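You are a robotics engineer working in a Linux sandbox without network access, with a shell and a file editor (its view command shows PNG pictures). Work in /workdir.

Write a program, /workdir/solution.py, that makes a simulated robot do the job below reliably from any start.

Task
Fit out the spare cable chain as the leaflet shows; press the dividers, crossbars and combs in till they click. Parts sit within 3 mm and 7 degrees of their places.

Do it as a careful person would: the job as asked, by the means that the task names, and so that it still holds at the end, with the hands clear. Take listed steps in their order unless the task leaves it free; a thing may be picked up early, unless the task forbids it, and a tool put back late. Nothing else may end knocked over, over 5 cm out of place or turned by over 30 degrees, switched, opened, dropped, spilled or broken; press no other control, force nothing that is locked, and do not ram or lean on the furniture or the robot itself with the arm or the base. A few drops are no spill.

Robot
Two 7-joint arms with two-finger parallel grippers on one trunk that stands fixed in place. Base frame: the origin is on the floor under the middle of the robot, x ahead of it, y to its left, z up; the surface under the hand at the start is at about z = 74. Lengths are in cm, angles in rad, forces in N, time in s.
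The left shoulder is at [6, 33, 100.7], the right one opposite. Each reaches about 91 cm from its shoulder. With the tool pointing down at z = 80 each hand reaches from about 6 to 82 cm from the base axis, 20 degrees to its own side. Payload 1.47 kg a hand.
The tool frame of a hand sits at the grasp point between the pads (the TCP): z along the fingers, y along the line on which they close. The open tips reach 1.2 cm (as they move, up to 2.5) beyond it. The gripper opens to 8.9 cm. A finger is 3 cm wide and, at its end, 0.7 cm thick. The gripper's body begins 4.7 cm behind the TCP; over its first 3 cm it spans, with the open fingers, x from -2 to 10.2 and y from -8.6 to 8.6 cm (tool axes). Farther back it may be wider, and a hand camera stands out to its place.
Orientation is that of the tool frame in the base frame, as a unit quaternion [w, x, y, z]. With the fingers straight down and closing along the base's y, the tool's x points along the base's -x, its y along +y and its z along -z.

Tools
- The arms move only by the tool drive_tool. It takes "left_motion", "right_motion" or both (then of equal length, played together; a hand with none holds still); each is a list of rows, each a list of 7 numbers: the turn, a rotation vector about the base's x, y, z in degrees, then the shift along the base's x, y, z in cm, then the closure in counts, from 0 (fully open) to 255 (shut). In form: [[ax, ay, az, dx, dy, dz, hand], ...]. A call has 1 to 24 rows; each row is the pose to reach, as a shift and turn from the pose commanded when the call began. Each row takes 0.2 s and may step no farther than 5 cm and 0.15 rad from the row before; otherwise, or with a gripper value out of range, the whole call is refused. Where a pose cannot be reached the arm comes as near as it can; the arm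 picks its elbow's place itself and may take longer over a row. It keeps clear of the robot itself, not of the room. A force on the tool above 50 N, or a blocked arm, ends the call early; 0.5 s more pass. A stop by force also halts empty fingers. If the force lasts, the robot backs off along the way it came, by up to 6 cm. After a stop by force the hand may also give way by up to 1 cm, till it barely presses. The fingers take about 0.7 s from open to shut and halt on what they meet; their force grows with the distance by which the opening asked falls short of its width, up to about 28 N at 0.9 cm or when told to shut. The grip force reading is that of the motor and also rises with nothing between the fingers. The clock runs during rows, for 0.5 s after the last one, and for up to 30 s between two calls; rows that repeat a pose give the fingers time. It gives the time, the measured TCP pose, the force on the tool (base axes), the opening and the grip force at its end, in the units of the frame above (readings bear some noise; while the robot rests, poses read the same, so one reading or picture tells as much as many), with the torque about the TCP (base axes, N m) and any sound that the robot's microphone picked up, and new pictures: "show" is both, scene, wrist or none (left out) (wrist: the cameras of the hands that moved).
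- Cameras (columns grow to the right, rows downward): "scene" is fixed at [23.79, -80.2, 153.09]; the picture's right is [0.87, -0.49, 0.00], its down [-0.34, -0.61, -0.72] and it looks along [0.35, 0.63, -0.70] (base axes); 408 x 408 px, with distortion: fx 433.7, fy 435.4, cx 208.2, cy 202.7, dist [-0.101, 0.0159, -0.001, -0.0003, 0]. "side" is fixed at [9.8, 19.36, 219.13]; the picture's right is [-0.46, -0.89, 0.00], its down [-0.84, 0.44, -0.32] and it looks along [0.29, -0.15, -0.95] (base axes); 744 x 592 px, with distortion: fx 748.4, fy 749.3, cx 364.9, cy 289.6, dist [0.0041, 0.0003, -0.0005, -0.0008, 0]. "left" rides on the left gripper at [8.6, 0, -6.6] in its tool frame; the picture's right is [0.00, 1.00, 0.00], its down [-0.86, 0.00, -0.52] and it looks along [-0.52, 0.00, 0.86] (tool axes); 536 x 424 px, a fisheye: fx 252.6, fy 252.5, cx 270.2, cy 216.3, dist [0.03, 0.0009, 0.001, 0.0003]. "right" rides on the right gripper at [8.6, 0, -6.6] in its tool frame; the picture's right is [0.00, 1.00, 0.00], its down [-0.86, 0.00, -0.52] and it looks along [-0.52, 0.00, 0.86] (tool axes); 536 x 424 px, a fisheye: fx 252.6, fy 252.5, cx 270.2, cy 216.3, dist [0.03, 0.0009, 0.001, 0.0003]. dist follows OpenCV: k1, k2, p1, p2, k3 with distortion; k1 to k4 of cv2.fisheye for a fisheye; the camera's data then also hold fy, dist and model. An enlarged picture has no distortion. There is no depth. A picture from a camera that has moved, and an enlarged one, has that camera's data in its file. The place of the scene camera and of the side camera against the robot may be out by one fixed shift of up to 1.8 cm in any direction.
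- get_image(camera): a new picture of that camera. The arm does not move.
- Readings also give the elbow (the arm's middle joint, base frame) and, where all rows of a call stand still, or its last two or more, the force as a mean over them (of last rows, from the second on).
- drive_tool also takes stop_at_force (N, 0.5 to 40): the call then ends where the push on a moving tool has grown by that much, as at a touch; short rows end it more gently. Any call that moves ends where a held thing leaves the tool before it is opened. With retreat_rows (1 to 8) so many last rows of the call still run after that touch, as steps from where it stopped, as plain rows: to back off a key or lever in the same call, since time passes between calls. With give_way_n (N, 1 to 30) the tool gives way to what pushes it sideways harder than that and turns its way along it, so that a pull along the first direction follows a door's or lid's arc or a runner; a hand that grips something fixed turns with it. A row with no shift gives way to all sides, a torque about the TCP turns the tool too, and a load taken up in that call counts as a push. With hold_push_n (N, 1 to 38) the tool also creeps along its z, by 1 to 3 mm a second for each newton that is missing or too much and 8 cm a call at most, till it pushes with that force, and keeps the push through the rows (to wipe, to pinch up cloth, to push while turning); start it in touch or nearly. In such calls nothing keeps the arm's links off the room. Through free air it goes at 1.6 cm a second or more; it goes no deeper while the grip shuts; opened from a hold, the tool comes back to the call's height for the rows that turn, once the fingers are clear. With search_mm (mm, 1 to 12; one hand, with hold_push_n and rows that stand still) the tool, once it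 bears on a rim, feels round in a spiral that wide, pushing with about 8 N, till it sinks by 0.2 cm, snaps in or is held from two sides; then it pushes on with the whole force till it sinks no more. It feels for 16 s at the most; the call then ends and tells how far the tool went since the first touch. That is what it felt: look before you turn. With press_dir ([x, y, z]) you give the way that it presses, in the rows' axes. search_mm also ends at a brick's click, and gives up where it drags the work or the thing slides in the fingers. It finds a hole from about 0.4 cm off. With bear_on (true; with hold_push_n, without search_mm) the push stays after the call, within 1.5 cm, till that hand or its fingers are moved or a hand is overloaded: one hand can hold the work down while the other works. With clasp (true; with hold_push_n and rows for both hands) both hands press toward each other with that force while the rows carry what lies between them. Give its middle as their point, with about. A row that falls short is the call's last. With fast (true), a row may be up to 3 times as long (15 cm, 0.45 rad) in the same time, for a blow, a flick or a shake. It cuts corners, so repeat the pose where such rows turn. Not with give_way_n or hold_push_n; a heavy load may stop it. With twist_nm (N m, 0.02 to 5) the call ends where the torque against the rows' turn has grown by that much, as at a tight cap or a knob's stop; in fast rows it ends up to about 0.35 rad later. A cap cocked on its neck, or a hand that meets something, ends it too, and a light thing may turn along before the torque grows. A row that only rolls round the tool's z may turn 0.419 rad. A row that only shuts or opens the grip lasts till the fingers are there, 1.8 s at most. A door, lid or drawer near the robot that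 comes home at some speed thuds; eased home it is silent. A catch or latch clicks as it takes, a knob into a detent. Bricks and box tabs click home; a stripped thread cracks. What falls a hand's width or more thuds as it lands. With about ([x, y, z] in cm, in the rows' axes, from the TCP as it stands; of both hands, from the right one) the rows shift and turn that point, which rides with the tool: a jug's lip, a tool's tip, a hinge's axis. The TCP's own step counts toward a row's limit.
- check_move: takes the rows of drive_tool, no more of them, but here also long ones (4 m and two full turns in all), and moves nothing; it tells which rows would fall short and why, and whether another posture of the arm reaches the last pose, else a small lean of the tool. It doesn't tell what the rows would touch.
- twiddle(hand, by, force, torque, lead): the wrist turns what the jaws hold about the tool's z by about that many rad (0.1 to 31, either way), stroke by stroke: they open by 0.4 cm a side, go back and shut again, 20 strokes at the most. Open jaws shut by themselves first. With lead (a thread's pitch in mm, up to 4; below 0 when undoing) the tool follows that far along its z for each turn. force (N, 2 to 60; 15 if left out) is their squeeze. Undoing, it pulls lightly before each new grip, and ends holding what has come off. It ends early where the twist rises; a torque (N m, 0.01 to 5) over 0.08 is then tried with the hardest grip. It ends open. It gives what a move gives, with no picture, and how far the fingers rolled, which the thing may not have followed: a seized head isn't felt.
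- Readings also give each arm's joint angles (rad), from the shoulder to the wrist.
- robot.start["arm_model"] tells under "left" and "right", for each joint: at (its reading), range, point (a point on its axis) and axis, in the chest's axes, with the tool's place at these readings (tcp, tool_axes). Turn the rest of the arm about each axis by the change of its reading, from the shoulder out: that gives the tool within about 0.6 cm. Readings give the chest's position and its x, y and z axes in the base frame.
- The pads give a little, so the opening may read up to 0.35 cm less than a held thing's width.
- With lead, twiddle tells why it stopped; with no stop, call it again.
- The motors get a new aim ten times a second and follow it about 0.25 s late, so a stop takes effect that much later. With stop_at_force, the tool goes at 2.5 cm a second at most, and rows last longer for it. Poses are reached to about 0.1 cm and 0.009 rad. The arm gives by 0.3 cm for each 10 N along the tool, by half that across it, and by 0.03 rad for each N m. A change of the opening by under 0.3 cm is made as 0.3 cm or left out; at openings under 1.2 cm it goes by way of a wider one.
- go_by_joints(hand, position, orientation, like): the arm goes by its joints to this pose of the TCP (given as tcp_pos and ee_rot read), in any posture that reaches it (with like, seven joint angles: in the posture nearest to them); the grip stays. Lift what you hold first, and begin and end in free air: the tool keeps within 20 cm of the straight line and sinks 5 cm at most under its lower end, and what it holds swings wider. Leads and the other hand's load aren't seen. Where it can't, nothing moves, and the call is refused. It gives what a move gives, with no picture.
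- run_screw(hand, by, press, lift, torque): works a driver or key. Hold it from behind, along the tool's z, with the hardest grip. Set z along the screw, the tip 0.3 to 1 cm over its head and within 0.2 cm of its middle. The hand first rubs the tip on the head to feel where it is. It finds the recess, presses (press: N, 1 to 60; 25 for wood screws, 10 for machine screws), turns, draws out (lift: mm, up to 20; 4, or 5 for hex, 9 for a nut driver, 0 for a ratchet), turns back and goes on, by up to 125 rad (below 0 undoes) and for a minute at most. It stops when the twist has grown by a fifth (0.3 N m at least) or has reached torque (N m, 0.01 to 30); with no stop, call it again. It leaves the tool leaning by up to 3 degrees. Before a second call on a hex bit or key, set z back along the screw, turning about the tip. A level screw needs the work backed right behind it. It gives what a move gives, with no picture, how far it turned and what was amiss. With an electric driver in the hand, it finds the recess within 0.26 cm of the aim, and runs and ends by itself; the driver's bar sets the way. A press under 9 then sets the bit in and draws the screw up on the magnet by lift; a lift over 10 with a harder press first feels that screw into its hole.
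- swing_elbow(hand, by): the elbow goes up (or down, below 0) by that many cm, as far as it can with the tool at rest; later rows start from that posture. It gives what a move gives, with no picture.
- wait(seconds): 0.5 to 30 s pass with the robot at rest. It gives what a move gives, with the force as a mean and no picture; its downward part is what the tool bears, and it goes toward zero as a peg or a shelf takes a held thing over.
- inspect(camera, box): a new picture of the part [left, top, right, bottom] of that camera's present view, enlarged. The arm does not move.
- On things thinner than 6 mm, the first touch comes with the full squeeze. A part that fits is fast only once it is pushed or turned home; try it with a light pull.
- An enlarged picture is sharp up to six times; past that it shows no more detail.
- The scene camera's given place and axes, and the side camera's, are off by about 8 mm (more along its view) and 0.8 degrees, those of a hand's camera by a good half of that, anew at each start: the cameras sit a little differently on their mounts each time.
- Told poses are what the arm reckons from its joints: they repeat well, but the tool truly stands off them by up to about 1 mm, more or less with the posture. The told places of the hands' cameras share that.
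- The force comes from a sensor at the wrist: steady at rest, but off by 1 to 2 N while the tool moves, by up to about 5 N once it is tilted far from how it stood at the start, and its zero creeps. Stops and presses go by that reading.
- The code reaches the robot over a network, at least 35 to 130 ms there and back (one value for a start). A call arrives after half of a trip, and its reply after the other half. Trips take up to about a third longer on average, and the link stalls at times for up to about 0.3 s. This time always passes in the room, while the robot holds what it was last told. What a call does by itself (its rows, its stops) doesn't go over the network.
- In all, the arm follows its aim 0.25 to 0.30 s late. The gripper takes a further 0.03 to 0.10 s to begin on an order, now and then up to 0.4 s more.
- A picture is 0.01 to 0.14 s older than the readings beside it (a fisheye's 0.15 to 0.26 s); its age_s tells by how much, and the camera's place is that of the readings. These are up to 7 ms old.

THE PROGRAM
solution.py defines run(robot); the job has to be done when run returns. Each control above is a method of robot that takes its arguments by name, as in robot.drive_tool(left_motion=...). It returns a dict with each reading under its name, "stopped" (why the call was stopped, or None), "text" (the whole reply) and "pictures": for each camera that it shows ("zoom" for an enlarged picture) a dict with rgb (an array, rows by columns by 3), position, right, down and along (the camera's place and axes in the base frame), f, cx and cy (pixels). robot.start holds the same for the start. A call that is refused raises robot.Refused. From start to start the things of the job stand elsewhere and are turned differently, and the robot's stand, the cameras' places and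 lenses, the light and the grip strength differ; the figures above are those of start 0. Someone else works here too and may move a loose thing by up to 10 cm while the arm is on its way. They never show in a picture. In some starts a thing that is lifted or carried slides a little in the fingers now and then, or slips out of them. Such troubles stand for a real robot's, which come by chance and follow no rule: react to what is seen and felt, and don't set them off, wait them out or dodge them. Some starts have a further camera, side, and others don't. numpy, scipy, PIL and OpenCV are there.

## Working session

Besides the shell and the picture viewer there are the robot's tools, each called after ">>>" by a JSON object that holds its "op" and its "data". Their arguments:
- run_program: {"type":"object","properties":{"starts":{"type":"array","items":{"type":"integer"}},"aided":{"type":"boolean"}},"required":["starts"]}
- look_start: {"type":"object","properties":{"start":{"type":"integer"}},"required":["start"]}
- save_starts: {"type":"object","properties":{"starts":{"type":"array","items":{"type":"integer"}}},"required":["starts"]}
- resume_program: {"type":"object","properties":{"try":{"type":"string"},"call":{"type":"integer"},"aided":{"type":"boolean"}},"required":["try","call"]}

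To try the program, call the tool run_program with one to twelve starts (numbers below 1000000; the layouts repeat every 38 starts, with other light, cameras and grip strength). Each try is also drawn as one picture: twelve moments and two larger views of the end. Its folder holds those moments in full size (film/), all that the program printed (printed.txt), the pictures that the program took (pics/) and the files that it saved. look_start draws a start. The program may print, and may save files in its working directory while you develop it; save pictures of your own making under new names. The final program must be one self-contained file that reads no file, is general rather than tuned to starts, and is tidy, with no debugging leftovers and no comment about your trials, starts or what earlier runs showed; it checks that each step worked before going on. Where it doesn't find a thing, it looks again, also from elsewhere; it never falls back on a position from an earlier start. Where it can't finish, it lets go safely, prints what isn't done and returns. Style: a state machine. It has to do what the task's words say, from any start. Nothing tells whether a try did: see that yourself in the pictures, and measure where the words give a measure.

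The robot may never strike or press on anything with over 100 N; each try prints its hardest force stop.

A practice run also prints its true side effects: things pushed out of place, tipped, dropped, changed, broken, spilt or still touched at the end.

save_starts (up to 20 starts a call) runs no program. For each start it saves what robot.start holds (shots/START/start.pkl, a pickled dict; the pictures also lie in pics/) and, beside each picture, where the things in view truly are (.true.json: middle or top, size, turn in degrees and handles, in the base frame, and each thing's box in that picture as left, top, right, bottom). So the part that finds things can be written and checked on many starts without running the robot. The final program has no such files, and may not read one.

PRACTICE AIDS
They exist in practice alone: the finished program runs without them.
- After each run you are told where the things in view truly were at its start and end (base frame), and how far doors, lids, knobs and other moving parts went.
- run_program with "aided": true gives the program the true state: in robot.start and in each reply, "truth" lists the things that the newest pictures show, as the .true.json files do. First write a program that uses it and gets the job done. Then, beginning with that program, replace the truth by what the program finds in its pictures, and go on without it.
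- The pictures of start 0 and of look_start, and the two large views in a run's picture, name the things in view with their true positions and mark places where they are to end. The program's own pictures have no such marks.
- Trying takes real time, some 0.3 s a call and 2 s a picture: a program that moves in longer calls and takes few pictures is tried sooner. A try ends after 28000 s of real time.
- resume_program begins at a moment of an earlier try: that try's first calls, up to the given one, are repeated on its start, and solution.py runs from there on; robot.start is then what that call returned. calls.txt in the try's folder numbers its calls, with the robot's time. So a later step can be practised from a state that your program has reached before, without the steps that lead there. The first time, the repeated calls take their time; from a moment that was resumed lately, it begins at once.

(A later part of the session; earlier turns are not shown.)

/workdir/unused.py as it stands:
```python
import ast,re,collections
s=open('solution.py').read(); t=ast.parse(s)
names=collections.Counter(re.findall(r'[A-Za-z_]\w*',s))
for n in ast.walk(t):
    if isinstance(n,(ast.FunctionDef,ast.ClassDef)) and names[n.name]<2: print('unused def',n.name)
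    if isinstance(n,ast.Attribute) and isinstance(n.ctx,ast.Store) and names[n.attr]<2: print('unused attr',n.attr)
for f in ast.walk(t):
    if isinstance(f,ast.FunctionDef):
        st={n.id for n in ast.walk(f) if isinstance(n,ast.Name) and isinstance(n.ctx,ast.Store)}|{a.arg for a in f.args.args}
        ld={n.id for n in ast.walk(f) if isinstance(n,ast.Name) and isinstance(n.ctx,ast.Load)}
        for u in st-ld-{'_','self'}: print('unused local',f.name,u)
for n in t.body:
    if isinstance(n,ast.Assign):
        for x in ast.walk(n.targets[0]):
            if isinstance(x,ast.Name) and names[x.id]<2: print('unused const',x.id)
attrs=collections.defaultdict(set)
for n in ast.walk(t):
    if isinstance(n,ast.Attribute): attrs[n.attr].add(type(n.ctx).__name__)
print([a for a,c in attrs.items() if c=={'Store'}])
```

```bash
cd /workdir && sed -n 1,290p src/g_plan.py
```

```text
# ---------------------------------------------------------------------------
# Planning grasps. A grasp is the pose of the tool in the part's frame.
# ---------------------------------------------------------------------------
SAFE = TABLE + 15   # the height at which the tool may swing about
HOVER = 9.0         # how far before a grasp the hand stops to look


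class Pinch:
    """A way to close the jaws on a part: along one of its axes, between low and high, with the
    pads on the faces (boxes that are flat across that axis), in contact over at least that spread.
    Its grasps are step (cm) and turning (degrees) apart. With a skew (degrees), the finger at high
    stands on a ledge of the part, and the other one reaches deeper."""

    def __init__(self, shape, axis, low, high, faces, step, cost=0.0, spread=0.25, turning=15.0, skew=0.0):
        self.shape, self.axis, self.cost, self.spread = shape, np.eye(3)[axis], cost, spread
        self.step, self.turning, self.skew = step, turning, skew
        self.width, self.middle = high - low, (low + high) / 2
        bounds = [zip(face.min(0), face.max(0)) for face in faces]
        grids = [np.meshgrid(*[np.linspace(a, b, int((b - a) / 0.16) + 1 + (b > a)) for a, b in own]) for own in bounds]
        self.contacts = np.vstack([np.stack(grid, -1).reshape(-1, 3) for grid in grids]) + self.middle * self.axis
        skin = shape.skin(0.3)
        self.juts = skin[np.abs(skin[:, axis] - self.middle) > self.width / 2 + 0.02]

    def rate(self, grasps):
        """How deep the pads bite, how widely the contact is spread, and the cost of that."""
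        x, _, z = np.moveaxis(apply(inverse(grasps).astype(np.float32), self.contacts), 2, 0)
        depth = tip_of(self.width) - 0.12 - z
        covered = (np.abs(x) < 1.35) & (depth > 0) & (depth < 3.7)
        count = np.maximum(covered.sum(1), 1)
        bite = (depth * covered).max(1)
        offsets = [v - ((v * covered).sum(1) / count)[:, None] for v in (x, z)]
        spread = np.sqrt(sum((covered * offset ** 2).sum(1) for offset in offsets) / count)
        shallow = 0.4 / (np.minimum(bite, 1.2) + 0.01) + 8 * np.maximum(0.42 - bite, 0)
        return bite, spread, self.cost + 0.55 / (spread + 0.08) + shallow

    def dip(self, opening):
        """How much nearer the finger tips come to the ground as the jaws shut from that opening."""
        return tip_of(self.width) - tip_of(opening) + (opening - self.width) / 2 * np.tan(np.radians(self.skew))

    def see(self, view, hold, colour):
        """The pose of the part between the pads, from a view that is given in the tool's frame. It is
        taken to sit near hold unless another pose fits clearly better, above all along the line of sight."""
        if not self.skew:
            axis = hold[:3, :3] @ self.axis
            upright = turn(np.cross(axis, Y * np.sign(axis[1])), angle(axis, Y * np.sign(axis[1])))
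            hold = pose(upright[:3, :3] @ hold[:3, :3], hold[:3, 3])
            hold = shift(0, -apply(hold, self.middle * self.axis)[1], 0) @ hold
        free = np.r_[self.axis, 1 - self.axis] * ([0.1] * 3 + [0.2] * 3)
        play = 0.004 + 0.04 * np.r_[0, 0, 0, self.axis] + 0.008 * self.skew
        small = view.reduced(min(1.0, 35 / view.scale(hold[:3, 3])))
        tint, fine = small.tint(colour), view.tint(colour)
        sight = unit(hold[:3, 3] - view.eye)

        def refined(guess, freedom):
            prior = belief(guess, play + free * freedom)
            fit = fit_edges(self.shape, guess, [view], np.geomspace(0.15, 0.03, 5), prior, 0.008)
            fit.score = 0.8 * fit.score + 0.2 * colour_merit(self.shape, fit.T, view, fine)
            return fit

        def likelihood(fit):
            length, degrees = gap(hold, fit.T)
            doubt = 0.16 * length + 0.008 * degrees + 0.35 * abs((fit.T - hold)[:3, 3] @ sight)
            weight = 0.35 if self.shape is COMB else 60 / np.clip(fit.count, 30, 60)    # teeth show their distance
            return fit.score - weight * min(doubt, 0.3)

        fits = [refined(shift(0, 0, sag) @ hold, 0.12) for sag in np.linspace(-0.4, 0.4, 9)]
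        far = free * np.r_[2, 2, 2, 1.6 * np.ptp(self.shape.corners, axis=0)]
        for spread, enough in ((free, 0.8), (4 * free, 0.6), (far, 0.55)):
            if max(fits, key=likelihood).score < enough:
                guesses = scatter(hold, spread, 2500)
                guesses = search(self.shape, guesses, [small], free + play, [tint], 120, 6, 0.6)
                fits += [refined(guess, 0.4) for guess in guesses]
        for _ in range(2):
            best = max(fits, key=likelihood)
            if best.score < 0.87:
                fits += [refined(guess, 0.6) for guess in scatter(best.T, free * [0.3, 0.3, 0.3, 0.8, 0.8, 0.8], 16)]
        return max(fits, key=likelihood)

    @cached_property
    def grasps(self):
        """All usable grasps of this kind, with their bites, spreads and costs."""
        edge = shift(0, self.width / 2, tip_of(self.width))
        found, skewed = [], edge @ turn(X, -self.skew) @ inverse(edge)
        for R in turn(self.axis, np.arange(0, 360, self.turning)) @ frame(np.roll(self.axis, 1), self.axis):
            x, _, z = (self.contacts @ R[:3, :3]).T
            places = []
            for offset in self.step * np.arange(np.ceil((x.min() - 1) / self.step), (x.max() + 1) / self.step):
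                top = z[np.abs(x - offset) < 1.35].min(initial=99)
                places += [(offset, self.middle, top + depth - tip_of(self.width))
                           for depth in (0.28, 0.36, 0.5, 0.62, 0.75, 0.9, 1.05, 1.25, 1.6, 1.95, 2.3, 2.7)]
            grasps = R @ pose(pos=places)
            bite, spread, cost = self.rate(grasps)
            jx, _, jz = np.moveaxis(apply(inverse(grasps), self.juts), 2, 0)
            good = ~((np.abs(jx) < 1.75) & (jz < tip_of(self.width) + (0.02 if self.skew else 0.15))).any(1)
            good &= (bite > 0.12) & (spread > self.spread)
            good &= apply(inverse(grasps), self.shape.corners)[..., 2].min(1) > -4.2
            for flip in (np.eye(4), HALF_TURN):
                found.append((grasps[good] @ skewed @ flip, bite[good], spread[good], cost[good]))
        return [np.concatenate(column) for column in zip(*found)]


def both_ends(make):
    return [make(1), make(-1)]


PINCHES = {
    DIVIDERS: [Pinch(DIVIDER, 0, -1.3, 1.3, [box(0, 0.4, (-1.2, 2.2)), box(0, 1.2, (-1.6, -1.3))], 0.3, 0, 0.08, 7.5),
               Pinch(DIVIDER, 1, -0.2, 0.2, [box(2.6, 0, (-1.3, 0.4)),
                                             *both_ends(lambda s: box((s * 0.7, s * 1.3), 0, (0.5, 2.2)))], 0.3),
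               Pinch(DIVIDER, 1, -0.6, 0.6, [box(2.6, 0, (-1.6, -1.3))], 0.3, 0.5),
               Pinch(DIVIDER, 2, -2.2, 2.2, both_ends(lambda s: box((s * 0.4, s * 0.9), 0.4, 0)), 0.25, 0.3, 0.18),
               Pinch(DIVIDER, 2, -2.2, -1.3, both_ends(lambda s: box(2.0, (s * 0.2, s * 0.6), 0)), 0.25, 2.0, skew=11)],
    SHELVES: [Pinch(SHELF, 0, -1.2, 1.2, [box(0, 3.0, 0.4)], 0.4),
              Pinch(SHELF, 1, -2.6, 2.6, [box(1.0, 0, 0.4)], 0.3),
              Pinch(SHELF, 2, -0.2, 0.2, [box(2.4, 3.0, 0)], 0.6, 0.5)],
    CROSSBARS: [Pinch(CROSSBAR, 0, -1.1, 1.1, [box(0, 11.6, (0, 0.7))], 0.7),
                Pinch(CROSSBAR, 2, 0, 0.7, [box(2.2, 8.4, 0)], 1.0, 0.5)],
    COMBS: [Pinch(COMB, 0, -0.6, 0.6, [box(0, 8.8, (-1.3, -0.1)),
                                       *[box(0, y, (0.1, 1.9)) for y in spans(1.3 * np.arange(-3, 4), 0.2)]], 0.45),
            Pinch(COMB, 2, -1.9, 1.9, [box(0.88, 6.0, 0)], 0.35),
            Pinch(COMB, 2, -1.3, 1.9, both_ends(lambda s: box(1.2, (s * 3.5, s * 4.3), 0)), 0.2, 1.5, 0.3)],
}
SEATS = {
    DIVIDERS: [shift(x, y, 2.75) @ turn(Z, 90) for y in (PITCH, -PITCH) for x in (DIVIDER_X, -DIVIDER_X)],
    SHELVES: [shift(0, y, 3.35) @ turn(Z, 90) for y in (PITCH, -PITCH)],
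    CROSSBARS: [shift(0, k * PITCH, 5.1) @ turn(Z, 90) for k in range(-2, 3)],
    COMBS: [shift(0, y, 2.45) @ turn(Z, 90) for y in (COMB_Y, -COMB_Y)],
}
# The pinch by which a part is set in, and the most lean, the most offset and the least bite for that.
SETTING = {DIVIDERS: (1, 32, 0.5, 1.6), SHELVES: (1, 32, 0.5, 0.75),
           CROSSBARS: (0, 32, 1.6, 0.4), COMBS: (0, 32, 1.1, 1.4)}


def setting_cost(kind, pinch, grasps, bite, cost, slack=1.0):
    """What it costs to set a part in with these grasps; infinite where it won't do."""
    which, lean, offset, least = SETTING[kind]
    tips = grasps[:, :3, 3] + (tip_of(pinch.width) - bite[:, None] / 2) * grasps[:, :3, 2]
    off = np.linalg.norm(tips[:, :2], axis=1)
    leaning = np.min([angle(grasps[:, :3, 2], -T[2, :3]) for T in kind.shape.alike], axis=0)
    good = (pinch is PINCHES[kind][which]) & (leaning < lean * slack) & (off < offset * slack) & (bite > least / slack)
    good &= (kind is not DIVIDERS) | (angle((grasps @ MOUNT)[:, :3, 3], Z) > 24 / slack ** 0.5)     # not seen end on
    hidden = np.maximum(-inverse(grasps)[:, 0, 3] - 0.3 * kind.shape.radius, 0)    # behind the fingers
    return np.where(good, cost + 0.06 * leaning + 0.8 * off + 2 * hidden, np.inf)


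SHUT_TIPS = faces_of(prism(rounded(1.55, tip_of(0), tip_of(0) - 4, 0.38, False), 1, (-0.7, 0.7)))
OUTLINE = np.vstack([PALM.corners, box(3.2, 6.0, 2 * tip_of(0))])     # the gripper's outermost points, roughly


@lru_cache(maxsize=64)
def probes(opening):
    """Points on the gripper in groups, each with the margins (sideways, down) that it needs."""
    fine, coarse, tip = fingers(opening).skin(0.35), fingers(opening).skin(0.6), tip_of(opening)
    corners = fingers(opening).corners
    return [(corners[corners[:, 2] > tip - 0.45], 0.15, 0.02), (PALM.corners, 1.2, 0.6),
            (fine[fine[:, 2] > tip - 2.0], 0.15, 0.02), (coarse[coarse[:, 2] <= tip - 2.0], 0.3, 0.1),
            (PALM.skin(1.6), 1.2, 0.6)]


def fits_in(relief, poses, opening, room=0.0):
    """At which of the poses the gripper keeps clear of the relief, with that much room to spare sideways."""
    free = np.ones(len(poses), bool)
    for points, sideways, down in probes(round(opening, 1)):
        left = np.flatnonzero(free)
        for k in range(0, len(left), 500):
            some = left[k:k + 500]
            free[some] = relief.clearance(apply(poses[some], points), sideways + room).min(1) > down
    return free


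def back(T, length):
    return T @ shift(0, 0, -length)


def raised(T, height):
    return shift(0, 0, height) @ T


def above(arm, T, height=SAFE):
    """The poses at that height above T, drawn in a little where the arm is stretched."""
    T = np.array(T)
    inward = unit((arm.joints.shoulder - T[..., :3, 3]) * [1, 1, 0])
    T[..., 2, 3] = np.maximum(T[..., 2, 3], height)
    T[..., :3, 3] += inward * np.clip(arm.joints.stretch(T) - arm.joints.SPAN + 3, 0, 5)[..., None]
    return T


def hands_apart(giver, giver_width, taker, taker_width):
    """The least distance between two grippers while one takes over from the other."""
    least = np.inf
    for a, wide_a, b, wide_b in ((giver, giver_width, taker, taker_width), (taker, taker_width, giver, giver_width)):
        for opening, lengths in ((wide_b, (0,)), (wide_b + 1.0, (0, 1.5, 4))):
            points = np.vstack([group[0] for group in probes(round(opening, 1))[2:]])
            for length in lengths:
                local = apply(inverse(a) @ back(b, length), points)
                local = local[np.linalg.norm(local, axis=1) < 20]
                least = min(least, fingers(round(wide_a, 1)).distance(local).min(), PALM.distance(local).min() - 0.5)
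    return least


# How to pick a part up, and what then. q: the joint angles above it.
Pick = namedtuple("Pick", "arm pinch grasp opening q cost sequel")
# How to slide it, dragged under the finger tips or shoved by them, from their first pose to their last.
Nudge = namedtuple("Nudge", "arm drag first last q end cost")


class Planner:
    """Plans for one part, in the world as it stands. seats: the places that are open to it."""

    def __init__(self, world, arms, thing, seats):
        self.world, self.arms, self.thing, self.kind, self.seats = world, arms, thing, thing.kind, seats
        self.relief, self.whole = world.relief(thing), world.relief()

    def other(self, arm):
        return self.arms[self.arms.index(arm) - 1]

    def cheapest(self, arm, paths, costs, batch=20, batches=4):
        """Of the paths that the arm can follow, the (index, cost, first joint angles) of the cheapest."""
        costs, usable = costs.copy(), np.isfinite(costs)
        leeway = np.min([self.world.leeway(apply(paths[usable, k], OUTLINE)) for k in (0, 1)], axis=0)
        costs[usable] += 0.15 * np.maximum(5 - leeway, 0) ** 2 + 9 * (leeway < 0.5)
        excess = arm.joints.stretch(paths).max(1) - arm.joints.SPAN
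        guess = costs + np.where(excess < 0, 0.1 * np.maximum(excess + 4, 0) ** 2, np.inf)
        order = np.argsort(guess)[:np.isfinite(guess).sum()]
        first = np.unique(np.round(paths[order, 0, :3, :2].reshape(-1, 6) * 6), True, axis=0)[1]
        order = order[np.sort(first)]
        found = []
        for k in range(0, min(len(order), batch * batches), batch):
            some = order[k:k + batch]
            q, strain = arm.joints.postures(paths[some])
            found += [(j, costs[j] + s, angles) for j, s, angles in zip(some, strain, q) if np.isfinite(s)]
            if found:
                break
        return sorted(found, key=lambda entry: entry[1])

    def settings(self, arm, pinch, grasps, costs, room=0.0):
        """For each grasp the least cost of setting the part in with it, and the seat's pose for that."""
        best, seats = np.full(len(grasps), np.inf), np.zeros((len(grasps), 4, 4))
        usable = np.flatnonzero(np.isfinite(costs))
        for rank, seat in enumerate(self.seats if len(usable) else ()):
            for T in seat @ self.kind.shape.alike:
                tools = self.world.chain @ T @ grasps[usable]
                free = (tools[:, 2, 2] < -0.5) & (arm.joints.stretch(tools) < arm.joints.SPAN)
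                for opening in (pinch.width, pinch.width + 0.6):
                    free[free] = fits_in(self.relief, tools[free], opening, room)
                if not free.any():
                    continue
                tools = tools[free]
                _, first, group = np.unique(np.round(tools[:, :3, :2].reshape(-1, 6) * 20), True, True, axis=0)
                paths = np.stack([above(arm, tools[first]), tools[first]], 1)
                total = costs[usable[free]] + arm.joints.postures(paths)[1][group.ravel()] + 0.02 * rank
                better = usable[free][total < best[usable[free]]]
                best[better], seats[better] = total[total < best[usable[free]]], T
            if np.isfinite(best).any() and self.kind is DIVIDERS and best.min() < 2:
                break
        return best, seats

    @lru_cache(maxsize=2)
    def takings(self, arm):
        """The pinch, and a choice of grasps with their costs, by which the arm could set the part in."""
        pinch = PINCHES[self.kind][SETTING[self.kind][0]]
        grasps, bite, _, cost = pinch.grasps
        costs, _ = self.settings(arm, pinch, grasps, setting_cost(self.kind, pinch, grasps, bite, cost))
        order = np.argsort(costs)[:np.isfinite(costs).sum()]
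        return pinch, grasps[order], costs[order]

    def passings(self, arm, pinch, grasps):
        """For each grasp the cost of passing the part on to the other arm, as far as a quick test tells,
        for each of the other's takings."""
        theirs, takings, costs = self.takings(self.other(arm))
        outline = fingers(round(pinch.width + 0.5, 1)).skin(1.3)
        outline = np.vstack([outline[outline[:, 2] > tip_of(pinch.width) - 5], PALM.corners[16:32]])
        table = np.full((len(grasps), min(len(takings), 30)), np.inf)
        chosen = evenly(len(takings), 30) if len(takings) > 60 else np.arange(table.shape[1])
        for column, k in enumerate(chosen):
            open_angle = np.flatnonzero(grasps[:, :3, 2] @ takings[k, :3, 2] < 0.4)
            points = apply(inverse(takings[k]) @ grasps[open_angle], outline).reshape(-1, 3).astype(np.float32)
            distance = fingers(round(theirs.width + 0.5, 1)).distance(points).reshape(-1, len(outline)).min(1)
            table[open_angle, column] = np.where(distance > 0.25, costs[k] + 2 * np.maximum(0.6 - distance, 0), np.inf)
        return table, takings[chosen]

    def meeting(self, arm, grasp, taking):
        """Where the part changes hands: its pose, and the joint angles of giver and taker."""
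        taker = self.other(arm)
        across = unit(grasp[:3, 2] - taking[:3, 2]) * -arm.side
        between = grasp[:3, 2] + taking[:3, 2]
        between = between if np.linalg.norm(between) > 0.2 else -(grasp[:3, 0] + 0.5 * taking[:3, 0])
        own = frame(between - (between @ across) * across, across)
```

```bash
cd /workdir && sed -n 290,568p src/g_plan.py
```

```text
        own = frame(between - (between @ across) * across, across)
        turns = turn(Y, np.array([180, 160, 140, 120, 200, 100, 70, 40, 0, -40, -80, -120])) @ inverse(own)
        parts = np.concatenate([shift(x, 0, SAFE + 3) @ turns for x in (39, 44, 52)])
        giving = np.stack([parts @ grasp, back(parts @ grasp, 7)], 1)
        taken = np.stack([back(parts @ taking, 7), parts @ taking], 1)
        (q_giver, strain_giver), (q_taker, strain_taker) = arm.joints.postures(giving), taker.joints.postures(taken)
        over_chain = np.abs(apply(inverse(self.world.chain), parts[:, :3, 3])[:, 0]) < 10
        costs = strain_giver + strain_taker + over_chain
        for tools in (*giving.transpose(1, 0, 2, 3), *taken.transpose(1, 0, 2, 3)):
            costs[~fits_in(self.relief, raised(tools, -2.5), 5.0, 1.0)] = np.inf
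        k = costs.argmin()
        return (parts[k], q_giver[k], q_taker[k]) if np.isfinite(costs[k]) else None

    def passing(self, arm, pinch, grasp, least=0.3):
        """How the other arm takes the part over: (cost, its pinch, its grasp, the meeting), or None."""
        theirs = self.takings(self.other(arm))[0]
        table, takings = self.passings(arm, pinch, grasp[None])
        for k in np.argsort(table[0])[:min(8, np.isfinite(table).sum())]:
            if hands_apart(grasp, pinch.width, takings[k], theirs.width) > least:
                meeting = self.meeting(arm, grasp, takings[k])
                if meeting:
                    return table[0, k], theirs, takings[k], meeting
        return None

    def missed(self, tools):
        """The cost of trying tool poses again that are like those which have failed."""
        gaps = [gap(miss, tools) for miss in self.thing.misses]
        return sum(2.5 * np.exp(-(length / 1.5) ** 2 - (degrees / 30) ** 2) for length, degrees in gaps)

    def free_grasps(self, arm, pinch):
        """The grasps that the arm may get at where the part lies, with their openings and costs."""
        grasps, bite, _, cost = pinch.grasps
        tools = self.thing.T @ grasps
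        chosen = np.flatnonzero((tools[:, 2, 2] < -0.3) & (arm.joints.stretch(tools) < arm.joints.SPAN))

        def clear(tools, spare, room):
            free = np.ones(len(tools), bool)
            for length, wider in ((0, spare), (0, 0), (1.5, spare), (4, spare)):
                free[free] = fits_in(self.relief, back(tools[free], length), pinch.width + wider, room)
            return free

        chosen = chosen[clear(tools[chosen], 0.3, -0.3)]
        tools = tools[chosen]
        snug, free = clear(tools, 0.5, -0.15), clear(tools, 0.5, 0)
        easy = free & fits_in(self.relief, tools, pinch.width + 0.8, 0.15)
        roomy = easy & fits_in(self.relief, tools, pinch.width + 1.3, 0.45)
        extra = 0.02 * angle(tools[:, :3, 2], -Z) + 5.0 * ~snug + 4.0 * ~free + 1.0 * ~easy + 0.6 * ~roomy
        openings = pinch.width + 0.3 + 0.2 * snug + 0.3 * easy + 0.5 * roomy
        return grasps[chosen], bite[chosen], cost[chosen], extra + self.missed(tools), openings

    def picks(self, arm, pinch):
        """The arm's best pick with that pinch for each sequel: set in, pass on, lay aside."""
        grasps, bite, firmness, extra, openings = self.free_grasps(arm, pinch)
        if not len(grasps):
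            return
        tools = self.thing.T @ grasps
        paths = np.stack([above(arm, back(tools, HOVER)), back(tools, HOVER), tools,
                          above(arm, raised(tools, 7))], 1)
        underreach = np.maximum(apply(self.thing.T, self.kind.shape.corners)[:, 2].min()
                                - back(tools, -tip_of(pinch.width))[:, 2, 3], 0)
        sequels = {"set": lambda: self.settings(arm, pinch, grasps,
                                                setting_cost(self.kind, pinch, grasps, bite, 0 * firmness))[0],
                   "pass": lambda: 1.5 + self.passings(arm, pinch, grasps)[0].min(1, initial=np.inf),
                   "lay": lambda: 7.0 + 1.5 * self.thing.lays + 3 * underreach
                   + 0.3 * np.linalg.norm(tools[:, :3, 3] - self.thing.place, axis=1)}
        for sequel, further in sequels.items():
            if sequel != "lay" and not self.seats:
                continue
            for k, cost, q in self.cheapest(arm, paths, firmness + extra + further())[:6]:
                if sequel != "pass" or self.passing(arm, pinch, grasps[k], 0.4):
                    yield Pick(arm, pinch, grasps[k], openings[k], q, cost, sequel)
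                    if sequel == "set" and cost < 4:
                        return
                    break

    def pick(self):
        found = [pick for arm in self.arms for pinch in PINCHES[self.kind] for pick in self.picks(arm, pinch)]
        return min(found, key=lambda pick: pick.cost, default=None)

    def laying(self, arm, grasp):
        """Where the arm lays the part aside: the part's pose there and the joint angles above it, or None."""
        shape = self.kind.shape
        spots = np.array([[x, y, TABLE] for x in np.arange(34, 72, 2.0) for y in np.arange(-44, 45, 2.0)])
        ring = turn(Z, np.arange(0, 360, 10.0))[:, :3, 0]
        radii = [0, 1.4, 2.8, *(shape.radius + np.array([-1, 0.4, 1.8, 3.2, 4.6]))]
        crowding = sum((self.relief.clearance(spots[:, None] + ring * r, 0.75) < -0.2).any(1) * weight
                       for r, weight in zip(radii, [99] * 5 + [5, 2, 1]))
        costs = crowding + 0.06 * np.linalg.norm((spots - [40, 0, TABLE]) * [1, 1.3, 0], axis=1)
        for rests in ([*self.kind.rests, np.eye(4)], [pose(self.thing.T[:3, :3])]):
            turns = turn(Z, np.arange(0, 360, 30.0))[:, None, None] @ np.array(rests)[:, None] @ shape.alike
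            odds = np.broadcast_to(np.arange(len(rests))[:, None] * 3.0, turns.shape[:3]).ravel()
            turns = turns.reshape(-1, 4, 4)
            for k in np.argsort(costs)[:min(12, (costs < 99).sum()):3]:
                parts = self.relief.settled(shape, shift(spots[k]) @ turns)
                drop = np.full(len(parts), np.inf)
                for height in (2.5, 1.8, 1.2, 0.8, 0.5, 0.25, 0.1, 0.03):
                    drop[fits_in(self.relief, raised(parts, height) @ grasp, arm.pinch.width)
                         & fits_in(self.relief, raised(parts, height) @ grasp, arm.pinch.width + 1.0)] = height
                parts[:, 2, 3] += np.minimum(drop, 3)
                tools = parts @ grasp
                paths = np.stack([above(arm, tools), tools, back(tools, 4)], 1)
                for j, _, q in self.cheapest(arm, paths, odds + 5 * drop + 0.02 * angle(tools[:, :3, 2], -Z))[:1]:
                    return parts[j], q
        return None

    def lookout(self, arm, point, points, distance=26.0):
        """Two poses side by side from which the arm's camera sees the points well, with the joint angles
        and the cost; or None."""
        ring = turn(Z, np.arange(0, 360, 45.0))
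        sights = np.concatenate([[np.eye(4)]] + [ring @ turn(Y, lean) for lean in (18, 35, 50)])
        hidden = np.zeros((len(sights), len(points)), bool)
        for shape, T in self.world.bodies(self.thing, point, 12):
            eyes = apply(inverse(T), point + distance * sights[:, :3, 2])
            hidden |= [shape.hides(eye, apply(inverse(T), points), 0.3) for eye in eyes]
        cameras = (shift(point) @ sights @ shift(0, 0, distance))[:, None] @ ring @ DOWN
        tools = (cameras @ turn(X, -17) @ inverse(arm.mount)).reshape(-1, 4, 4)
        paths = np.stack([tools @ shift(0, s, 0) for s in (-4.5, 4.5)], 1)
        paths[..., 2, 3] += np.maximum(SAFE - 1 - paths[..., 2, 3].min(1, keepdims=True), 0)
        costs = np.repeat(8 * hidden.mean(1) + 0.03 * angle(sights[:, :3, 2], Z), len(ring))
        costs += 0.01 * angle(tools[:, :3, 2], -Z)
        for side in paths.transpose(1, 0, 2, 3):
            costs[~fits_in(self.relief, raised(side, -2), OPEN, 1.0)] = np.inf
        for k, cost, q in self.cheapest(arm, paths, costs)[:1]:
            return paths[k], q, cost
        return None

    def pushing(self):
        """How to press on top of the part: the arm, the tool's pose and the joint angles above it; or None."""
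        top = self.thing.place + Z * self.kind.shape.corners[:, 2].max()
        tools = back(pose(pos=top) @ turn(Z, np.arange(0, 360, 90.0)) @ DOWN, tip_of(0))
        costs = np.where(fits_in(self.relief, raised(tools, -0.2), 0), np.abs(tools[:, 0, 0]), np.inf)
        found = [(cost, arm, tools[k], q) for arm in self.arms
                 for k, cost, q in self.cheapest(arm, np.stack([above(arm, back(tools, HOVER)), tools], 1), costs)]
        return min(found, key=lambda entry: entry[0])[1:] if found else None

    def set_down(self, arm, count, behind):
        """Random level ways, and poses of the arm's shut finger tips (with points on them) that are set down on
        the part or behind it."""
        x, y, _ = self.thing.place - arm.joints.shoulder
        reaching = RANDOM.random(count) < 0.5
        heading = np.degrees(np.arctan2(y, x)) + RANDOM.normal(0, np.where(reaching, 15, 360))
        lean = RANDOM.uniform(0, np.where(reaching, 55, 35))
        roll = RANDOM.normal(90 * RANDOM.integers(0, 4, count), RANDOM.choice([2, 45], count))
        ways = turn(Z, RANDOM.integers(0, 24, count) * 15.0)[:, :3, 0]
        spots = RANDOM.normal(RANDOM.choice(apply(self.thing.T, self.kind.shape.skin(0.5)), count), [0.5, 0.5, 0])
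        spots -= behind * ways * RANDOM.uniform(0.8, 2.0 + lean / 30)[:, None]
        tools = back(pose(pos=spots) @ turn(Z, heading) @ turn(Y, -lean) @ turn(Z, roll) @ DOWN, tip_of(0))
        chosen = np.flatnonzero(arm.joints.stretch(tools) < arm.joints.SPAN)[:count // 6]
        tips = fingers(0).skin(0.5)
        tips = apply(tools[chosen], tips[tips[:, 2] > tip_of(0) - 2]).astype(np.float32)
        lift = (0.06 - self.whole.clearance(tips, 0.15).min(1))[:, None] * Z
        return ways[chosen], pose(pos=lift) @ tools[chosen], tips + lift[:, None].astype(np.float32)

    def strokes(self, arm, drag):
        """Poses of the arm's shut finger tips from which they would drag the part or shove it, the ways and costs."""
        ways, tools, tips = self.set_down(arm, 60000 if drag else 150000, not drag)
        own = Relief([(self.kind.shape, self.thing.T)], TABLE - 9)
        if drag:
            heights = own.clearance(tips, -0.15)
            weights = np.exp(-np.abs(heights) / 0.05)[..., None] + 1e-9
            off = ((weights * tips).sum(1) / weights.sum(1) - apply(self.thing.T, self.kind.shape.middle))[:, :2]
            good = (heights.min(1) < 0.15) & (self.relief.clearance(tips, 0.15).min(1) > 0.3)
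            doubt = 2 + 4 * np.linalg.norm(off, axis=1) / self.kind.shape.radius + 0.03 * angle(tools[:, :3, 2], -Z)
        else:
            catch = -own.clearance(tips + 0.9 * ways[:, None].astype(np.float32)).min(1)
            good, doubt = catch > 0.2, 10 * np.maximum(0.45 - catch, 0)
        chosen = np.flatnonzero(good & (arm.joints.stretch(tools) < arm.joints.SPAN - 0.5))
        for length in (0, 1.5, 4):
            chosen = chosen[fits_in(self.relief if drag else self.whole, back(tools[chosen], length), 0)]
        _, group, sizes = np.unique(ways[chosen], False, True, True, axis=0)
        chosen = chosen[np.argsort(RANDOM.random(len(chosen)) * sizes[group.ravel()])[:1000]]
        tools, ways = tools[chosen], ways[chosen]
        jammed = sum(8 * np.exp(-(angle(ways, jam) / 40) ** 2) for jam in self.thing.jams)
        tight = ~fits_in(self.relief if drag else self.whole, tools, 0, 0.15)
        return tools, ways, 0.02 * angle(tools[:, :3, 2], -Z) + doubt[chosen] + tight + jammed + self.missed(tools)

    def shoved(self, T, tips, ways):
        """The part's poses once it has yielded to the finger tips; whether they touch it, and whether from the side."""
        shape, rows = self.kind.shape, np.arange(len(T))
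        skin = shape.skin(shape.radius / 8)
        inertia = apply(self.thing.T, skin)[:, :2].var(0).sum()
        normals = tips[:, :3, :3] @ SHUT_TIPS[:, :3].T
        level = np.linalg.norm(normals[:, :2], axis=1) + 1e-6
        contacts = []
        for _ in range(2):
            points = apply(T, skin)
            local = apply(inverse(raised(tips, 0.15)), points)
            depths = -(local @ SHUT_TIPS[:, :3].T + SHUT_TIPS[:, 3]) / level[:, None]
            point = depths.min(2).argmax(1)
            face = depths[rows, point].argmin(1)
            depth, normal = depths[rows, point, face], unit(normals[rows, :, face] * [1, 1, 0])
            contacts.append((depth > 0, level[rows, face] > 0.6))
            middle = apply(T, shape.middle[None])[:, 0]
            force, lever = normal + 0.6 * ways, points[rows, point] - middle
            spin = np.cross(lever, force) * Z / inertia
            size = np.maximum(depth, 0) / np.maximum(((force + np.cross(spin, lever)) * normal).sum(1), 0.3)
            T = pose(pos=middle) @ twist(np.c_[spin, force] * size[:, None]) @ pose(pos=-middle) @ T
        return T, *contacts[0]

    def slides(self, tools, ways, drag, step=0.25):
        """Slide the part in thought. Yields, for several lengths, the strokes that get so far, with the
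        poses of the tool and of the part then."""
        skin = self.kind.shape.skin(self.kind.shape.radius / 8)
        sunk = np.minimum(self.relief.clearance(apply(self.thing.T, skin), -0.15), 0)
        spins = turn(Z, drag * step * RANDOM.choice([-8, -4, -2, 0, 0, 2, 4, 8], len(tools)))
        alive, T = np.arange(len(tools)), np.tile(self.thing.T, (len(tools), 1, 1))
        for length in np.arange(step, 12.1 - 6 * drag, step):
            if not len(alive):
                return
            motion = pose(pos=tools[:, :3, 3] + step * ways[alive]) @ spins[alive] @ pose(pos=-tools[:, :3, 3])
            tools = motion @ tools
            if drag:
                T, good = motion @ T, True
            else:
                T, touching, sideways = self.shoved(T, tools, ways[alive])
                good = np.where(touching, sideways, length < 1.3)
            climb = np.maximum(sunk - self.relief.clearance(apply(T, skin), -0.15), 0).max(1)
            T[:, 2, 3] += climb
            good &= climb < 0.25
            if length % 1 == 0 or length < 2 * drag:
                good[good] = fits_in(self.relief, tools[good], 0)
            alive, tools, T = alive[good], tools[good], T[good]
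            if 1 - drag <= length <= 2 or length in (2.5, 3, 4, 6, 8, 10, 12):
                yield length, alive, tools, T

    def ease(self, ends):
        """The cost of picking the part up, were it slid to these poses. Where there would still be no
        way, it tells how far the part is out of reach, how crowded it is and how little has changed."""
        shape, start = self.kind.shape, self.thing.T
        lowest = apply(start, shape.corners)[:, 2].min()
        ends = ends.copy()
        ends[:, 2, 3] = np.minimum(ends, self.relief.settled(shape, ends))[:, 2, 3]
        points = apply(ends, shape.skin(1.0))
        far = np.min([np.linalg.norm(ends[:, :3, 3] - arm.joints.shoulder, axis=1) for arm in self.arms], 0)
        change = np.linalg.norm(points - apply(start, shape.skin(1.0)), axis=2).mean(1)
        best = (33 + np.maximum(far - 70, 0) - self.relief.clearance(points, 2.4).clip(None, 0).mean(1)
                - 3 * np.minimum(change, 2.0) - 0.3 * change + 99 * (change < 0.6))
        for pinch in PINCHES[self.kind]:
            grasps, bite, _, cost = pinch.grasps
            tools = start @ grasps
            chosen = np.flatnonzero((bite > 0.3) & (tools[:, 2, 2] < -0.4))
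            chosen = chosen[fits_in(Relief([], lowest), tools[chosen], pinch.width + 0.5)]
            chosen = chosen[np.argsort(cost[chosen])]
            rough = np.round(tools[chosen, :3].reshape(-1, 12) * np.tile([3, 3, 3, 0.6], 3))
            for k in chosen[np.sort(np.unique(rough, True, axis=0)[1])][:60]:
                tools = ends @ grasps[k]
                stretch = np.min([arm.joints.stretch(tools) for arm in self.arms], 0) - Kinematics.SPAN
                total = cost[k] + 0.02 * angle(tools[0, :3, 2], -Z) + np.maximum(stretch + 5, 0) + 99 * (stretch > -0.5)
                for opening, room, more in ((0.3, -0.15, 9.0), (0.6, 0, 3.0), (1.3, 0.45, 0.0)):
                    better = total + more < best
                    better[better] = fits_in(self.relief, tools[better], pinch.width + opening, room)
                    best[better] = total[better] + more
        on_table = ((points[..., :2] > AREA[0] + 11) & (points[..., :2] < AREA[1] - 11)).all((1, 2))
        return best + 50 * ~on_table

    def nudge(self, present):
        """The cheapest way to slide the part to where it can be picked up, or None. present is what
        picking it up costs where it lies, and so about what it costs close by."""
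        options = []
        for arm, drag in itertools.product(self.arms, (False, True)):
            tools, ways, costs = self.strokes(arm, drag)
            for length, alive, lasts, ends in self.slides(tools, ways, drag):
                options += [(arm, drag, tools[k], last, end, costs[k] + 0.15 * length)
                            for k, last, end in zip(alive, lasts, ends)]
        if not options:
            return None
        arms, drags, first, last, ends, costs = map(np.array, zip(*options))
        change = np.c_[ends[:, :2, 3] - self.thing.place[:2], 2 * untwist(ends @ inverse(self.thing.T))[:, 2]]
        _, some, group = np.unique(np.round(3 * change / np.sqrt(np.abs(change) + 0.05)), True, True, axis=0)
        here, *there = self.ease(np.concatenate([[self.thing.T], ends[some]]))
        costs = costs + np.array(there)[group.ravel()] + 0.03 * gap(self.thing.T, ends)[1]
        moved = np.linalg.norm(change, axis=1)
        costs += np.where(moved > 0.25, np.clip(present - here - 3, 0, 15) * np.exp(-moved ** 2), np.inf)
        found = []
        for arm in self.arms:
            paths = np.stack([above(arm, back(first, HOVER)), back(first, HOVER), first, last, back(last, 5)], 1)
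            found += [Nudge(arm, drags[k], first[k], last[k], q, ends[k], cost)
                      for k, cost, q in self.cheapest(arm, paths, np.where(arms == arm, costs, np.inf))[:1]]
        return min(found, key=lambda nudge: nudge.cost, default=None)
```

```bash
cd /workdir && cat build.py && ls old | tail -20 && wc -l src/*.py
```

```text
import glob,sys
src=''.join(open(f).read() for f in sorted(glob.glob('/workdir/src/*.py')))
if len(sys.argv)>1:
    src="import os\nos.environ['OMP_NUM_THREADS']=os.environ['OPENBLAS_NUM_THREADS']='1'\n"+src+''.join('\n\n'+open(f).read() for f in ['/workdir/hooks.py']+[a for a in sys.argv[1:] if a.endswith('.py')])
open('/workdir/solution.py','w').write(src)
compile(src,'solution.py','exec'); print(len(src.split('\n')),'lines')
solution_049dev.py
solution_050pure.py
solution_052dev.py
src1
src_049
src_052
src_055
src_ctx11
src_ctx12a
src_ctx13a
src_ctx14a
src_ctx6
src_ctx7
src_ctx8
    98 src/a_base.py
   151 src/b_shape.py
   133 src/c_models.py
   378 src/d_view.py
   421 src/e_world.py
   304 src/f_arm.py
   568 src/g_plan.py
   530 src/h_job.py
  2583 total
```

```bash
cd /workdir && python build.py && awk 'length>120' solution.py | wc -l && python unused.py; grep -n "open(\|hooks\|log(\|truth\|import " solution.py; grep -n "#" solution.py | head -80; cp solution.py old/solution_056pure.py
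```

```text
2584 lines
0
[]
8:import itertools
9:from collections import namedtuple
10:from functools import cached_property, lru_cache
12:import cv2
13:import numpy as np
14:from scipy import ndimage
15:from scipy.spatial import ConvexHull, QhullError
16:from scipy.spatial.transform import Rotation
389:COLOURS = {     # tests on log(red / green), log(blue / green) and green, each against the table's
465:        red, green, blue = np.moveaxis(np.log(rgb + 0.02), 2, 0)
620:            shade = np.log(sample(view.tone[..., 2], view.project(spots)).mean(1))
18:# ---------------------------------------------------------------------------
19:# Poses are 4 x 4 matrices (or stacks of them) in the base frame; lengths are in cm.
20:# ---------------------------------------------------------------------------
101:# ---------------------------------------------------------------------------
102:# Shapes: unions of convex solids
103:# ---------------------------------------------------------------------------
252:# ---------------------------------------------------------------------------
253:# The things of the job, and the gripper
254:# ---------------------------------------------------------------------------
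255:PITCH = 6.2         # of the chain's links, which follow one another along its y axis
256:FLOOR = 1.2         # top of the links' floor bars over the table
257:COMB_Y = 18.75      # of the slots in the end brackets
258:DIVIDER_X = 1.8     # of the slots in the floor bars
343:STAND = Shape([LEAFLET.corners])    # the leaflet with the props behind it
345:OPEN = 8.89         # the gripper's widest opening
346:PER_COUNT = 0.035   # and how much it closes for each count
347:MOUNT = frame([-0.517, 0, 0.856], [-0.856, 0, -0.517], [8.6, 0, -6.6])      # of a hand's camera, as built
385:# ---------------------------------------------------------------------------
386:# Pictures, and finding a shape's pose in them
387:# ---------------------------------------------------------------------------
389:COLOURS = {     # tests on log(red / green), log(blue / green) and green, each against the table's
763:# ---------------------------------------------------------------------------
764:# What stands and lies on the table
765:# ---------------------------------------------------------------------------
767:AREA = np.array([[15.0, -66.0], [102.0, 68.0]])     # corners of a field that holds the table's top
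768:PLANAR = [0.002, 0.002, 0.2, 1.5, 1.5, 0.05]        # play of a thing that stands on it
770:LEVELS = (1.2, 3.0, 5.8)                            # heights over the table at which parts are looked for
792:        self.seat = None        # once it is fitted
793:        self.shaken = False     # whether it may have come loose since
794:        self.clipped = False    # whether it has to be pulled out of its clips
796:        self.lays = 0           # how often it has been laid aside
797:        self.misses = []        # the tool poses with which it could not be picked up
798:        self.jams = []          # the ways in which it could not be shoved
887:        self.chain = self.anchor = None     # the chain's pose: as the latest close view shows it, and on average
888:        self.doubt = 0.3                    # how far that average may be out across the chain
890:        self.vanished = []                  # the parts that a close look did not find again
1184:# ---------------------------------------------------------------------------
1185:# The arms
1186:# ---------------------------------------------------------------------------
1197:    EASE = np.array([0.3, 0.3, 1.0, 0.3, 0.6, 0.3, 0.2])      # how much each joint should stay near its rest
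1198:    SPAN = 64.4                                               # from shoulder to wrist, at the most
1199:    YIELD = 1.7 / np.array([1500, 1500, 1000, 1000, 1000, 800, 65])   # rad for each N m
1210:        self.neighbour = np.array([28, -38 * np.sign(self.shoulder[1])])    # (x, y) of the other arm at rest
1307:        self.zero = np.zeros(6)             # what the wrist's sensor last read in free air
1308:        self.mount, self.trust = MOUNT, 0.4     # the camera's pose on the tool, and how well that fitted
1309:        self.white = None                   # the table's colour in that camera
1310:        self.load = self.pinch = None       # the part in the hand, and how it is held
1311:        self.hold = self.expected = None    # its pose in the tool's frame: as last seen, and as it was gripped
1440:        if fit.count < 30:      # the fingers hide it, and the opening tells that it is there
1488:# ---------------------------------------------------------------------------
1489:# Planning grasps. A grasp is the pose of the tool in the part's frame.
1490:# ---------------------------------------------------------------------------
1491:SAFE = TABLE + 15   # the height at which the tool may swing about
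1492:HOVER = 9.0         # how far before a grasp the hand stops to look
1550:            weight = 0.35 if self.shape is COMB else 60 / np.clip(fit.count, 30, 60)    # teeth show their distance
1616:# The pinch by which a part is set in, and the most lean, the most offset and the least bite for that.
1628:    good &= (kind is not DIVIDERS) | (angle((grasps @ MOUNT)[:, :3, 3], Z) > 24 / slack ** 0.5)     # not seen end on
1629:    hidden = np.maximum(-inverse(grasps)[:, 0, 3] - 0.3 * kind.shape.radius, 0)    # behind the fingers
1634:OUTLINE = np.vstack([PALM.corners, box(3.2, 6.0, 2 * tip_of(0))])     # the gripper's outermost points, roughly
1688:# How to pick a part up, and what then. q: the joint angles above it.
1690:# How to slide it, dragged under the finger tips or shoved by them, from their first pose to their last.
2056:# ---------------------------------------------------------------------------
2057:# The job, as a state machine: each state is a method that returns the next one.
2058:# ---------------------------------------------------------------------------
2060:ENTRY = {DIVIDERS: 0.65, SHELVES: 1.8, CROSSBARS: 0.7, COMBS: 0.65}     # height over its seat at which a part enters
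2061:# Places (x, y to the arm's own side) and forward leans of the camera for a survey, and shifts for further ones.
2064:BERTH = (3.0, 7.0)  # how far a swinging hand and its load keep above things, and away from the leaflet
2065:PRESSES = (8, 14, 19, 24, 28, 32, 36)   # N
2066:TRIALS = ((0.13, 0), (-0.13, 0), (0, 0.2), (0, -0.2), (0.26, 0), (-0.26, 0))    # shifts for a shelf that does not enter
2067:PATIENCE = 20       # setbacks in a row before the job is given up
2083:            except (Setback, QhullError, ValueError) as setback:     # the last two: a fit that has no solution
2096:    # -- what is to be done ---------------------------------------------------
2123:    # -- getting about --------------------------------------------------------
2184:    # -- states: looking ------------------------------------------------------
2301:    # -- states: getting hold of a part ---------------------------------------
2412:    # -- states: putting it in ------------------------------------------------
2540:            self.clicks = -1    # one that was fast all along takes the push without a sound
2545:    # -- states: after a setback, and at the end ------------------------------
```

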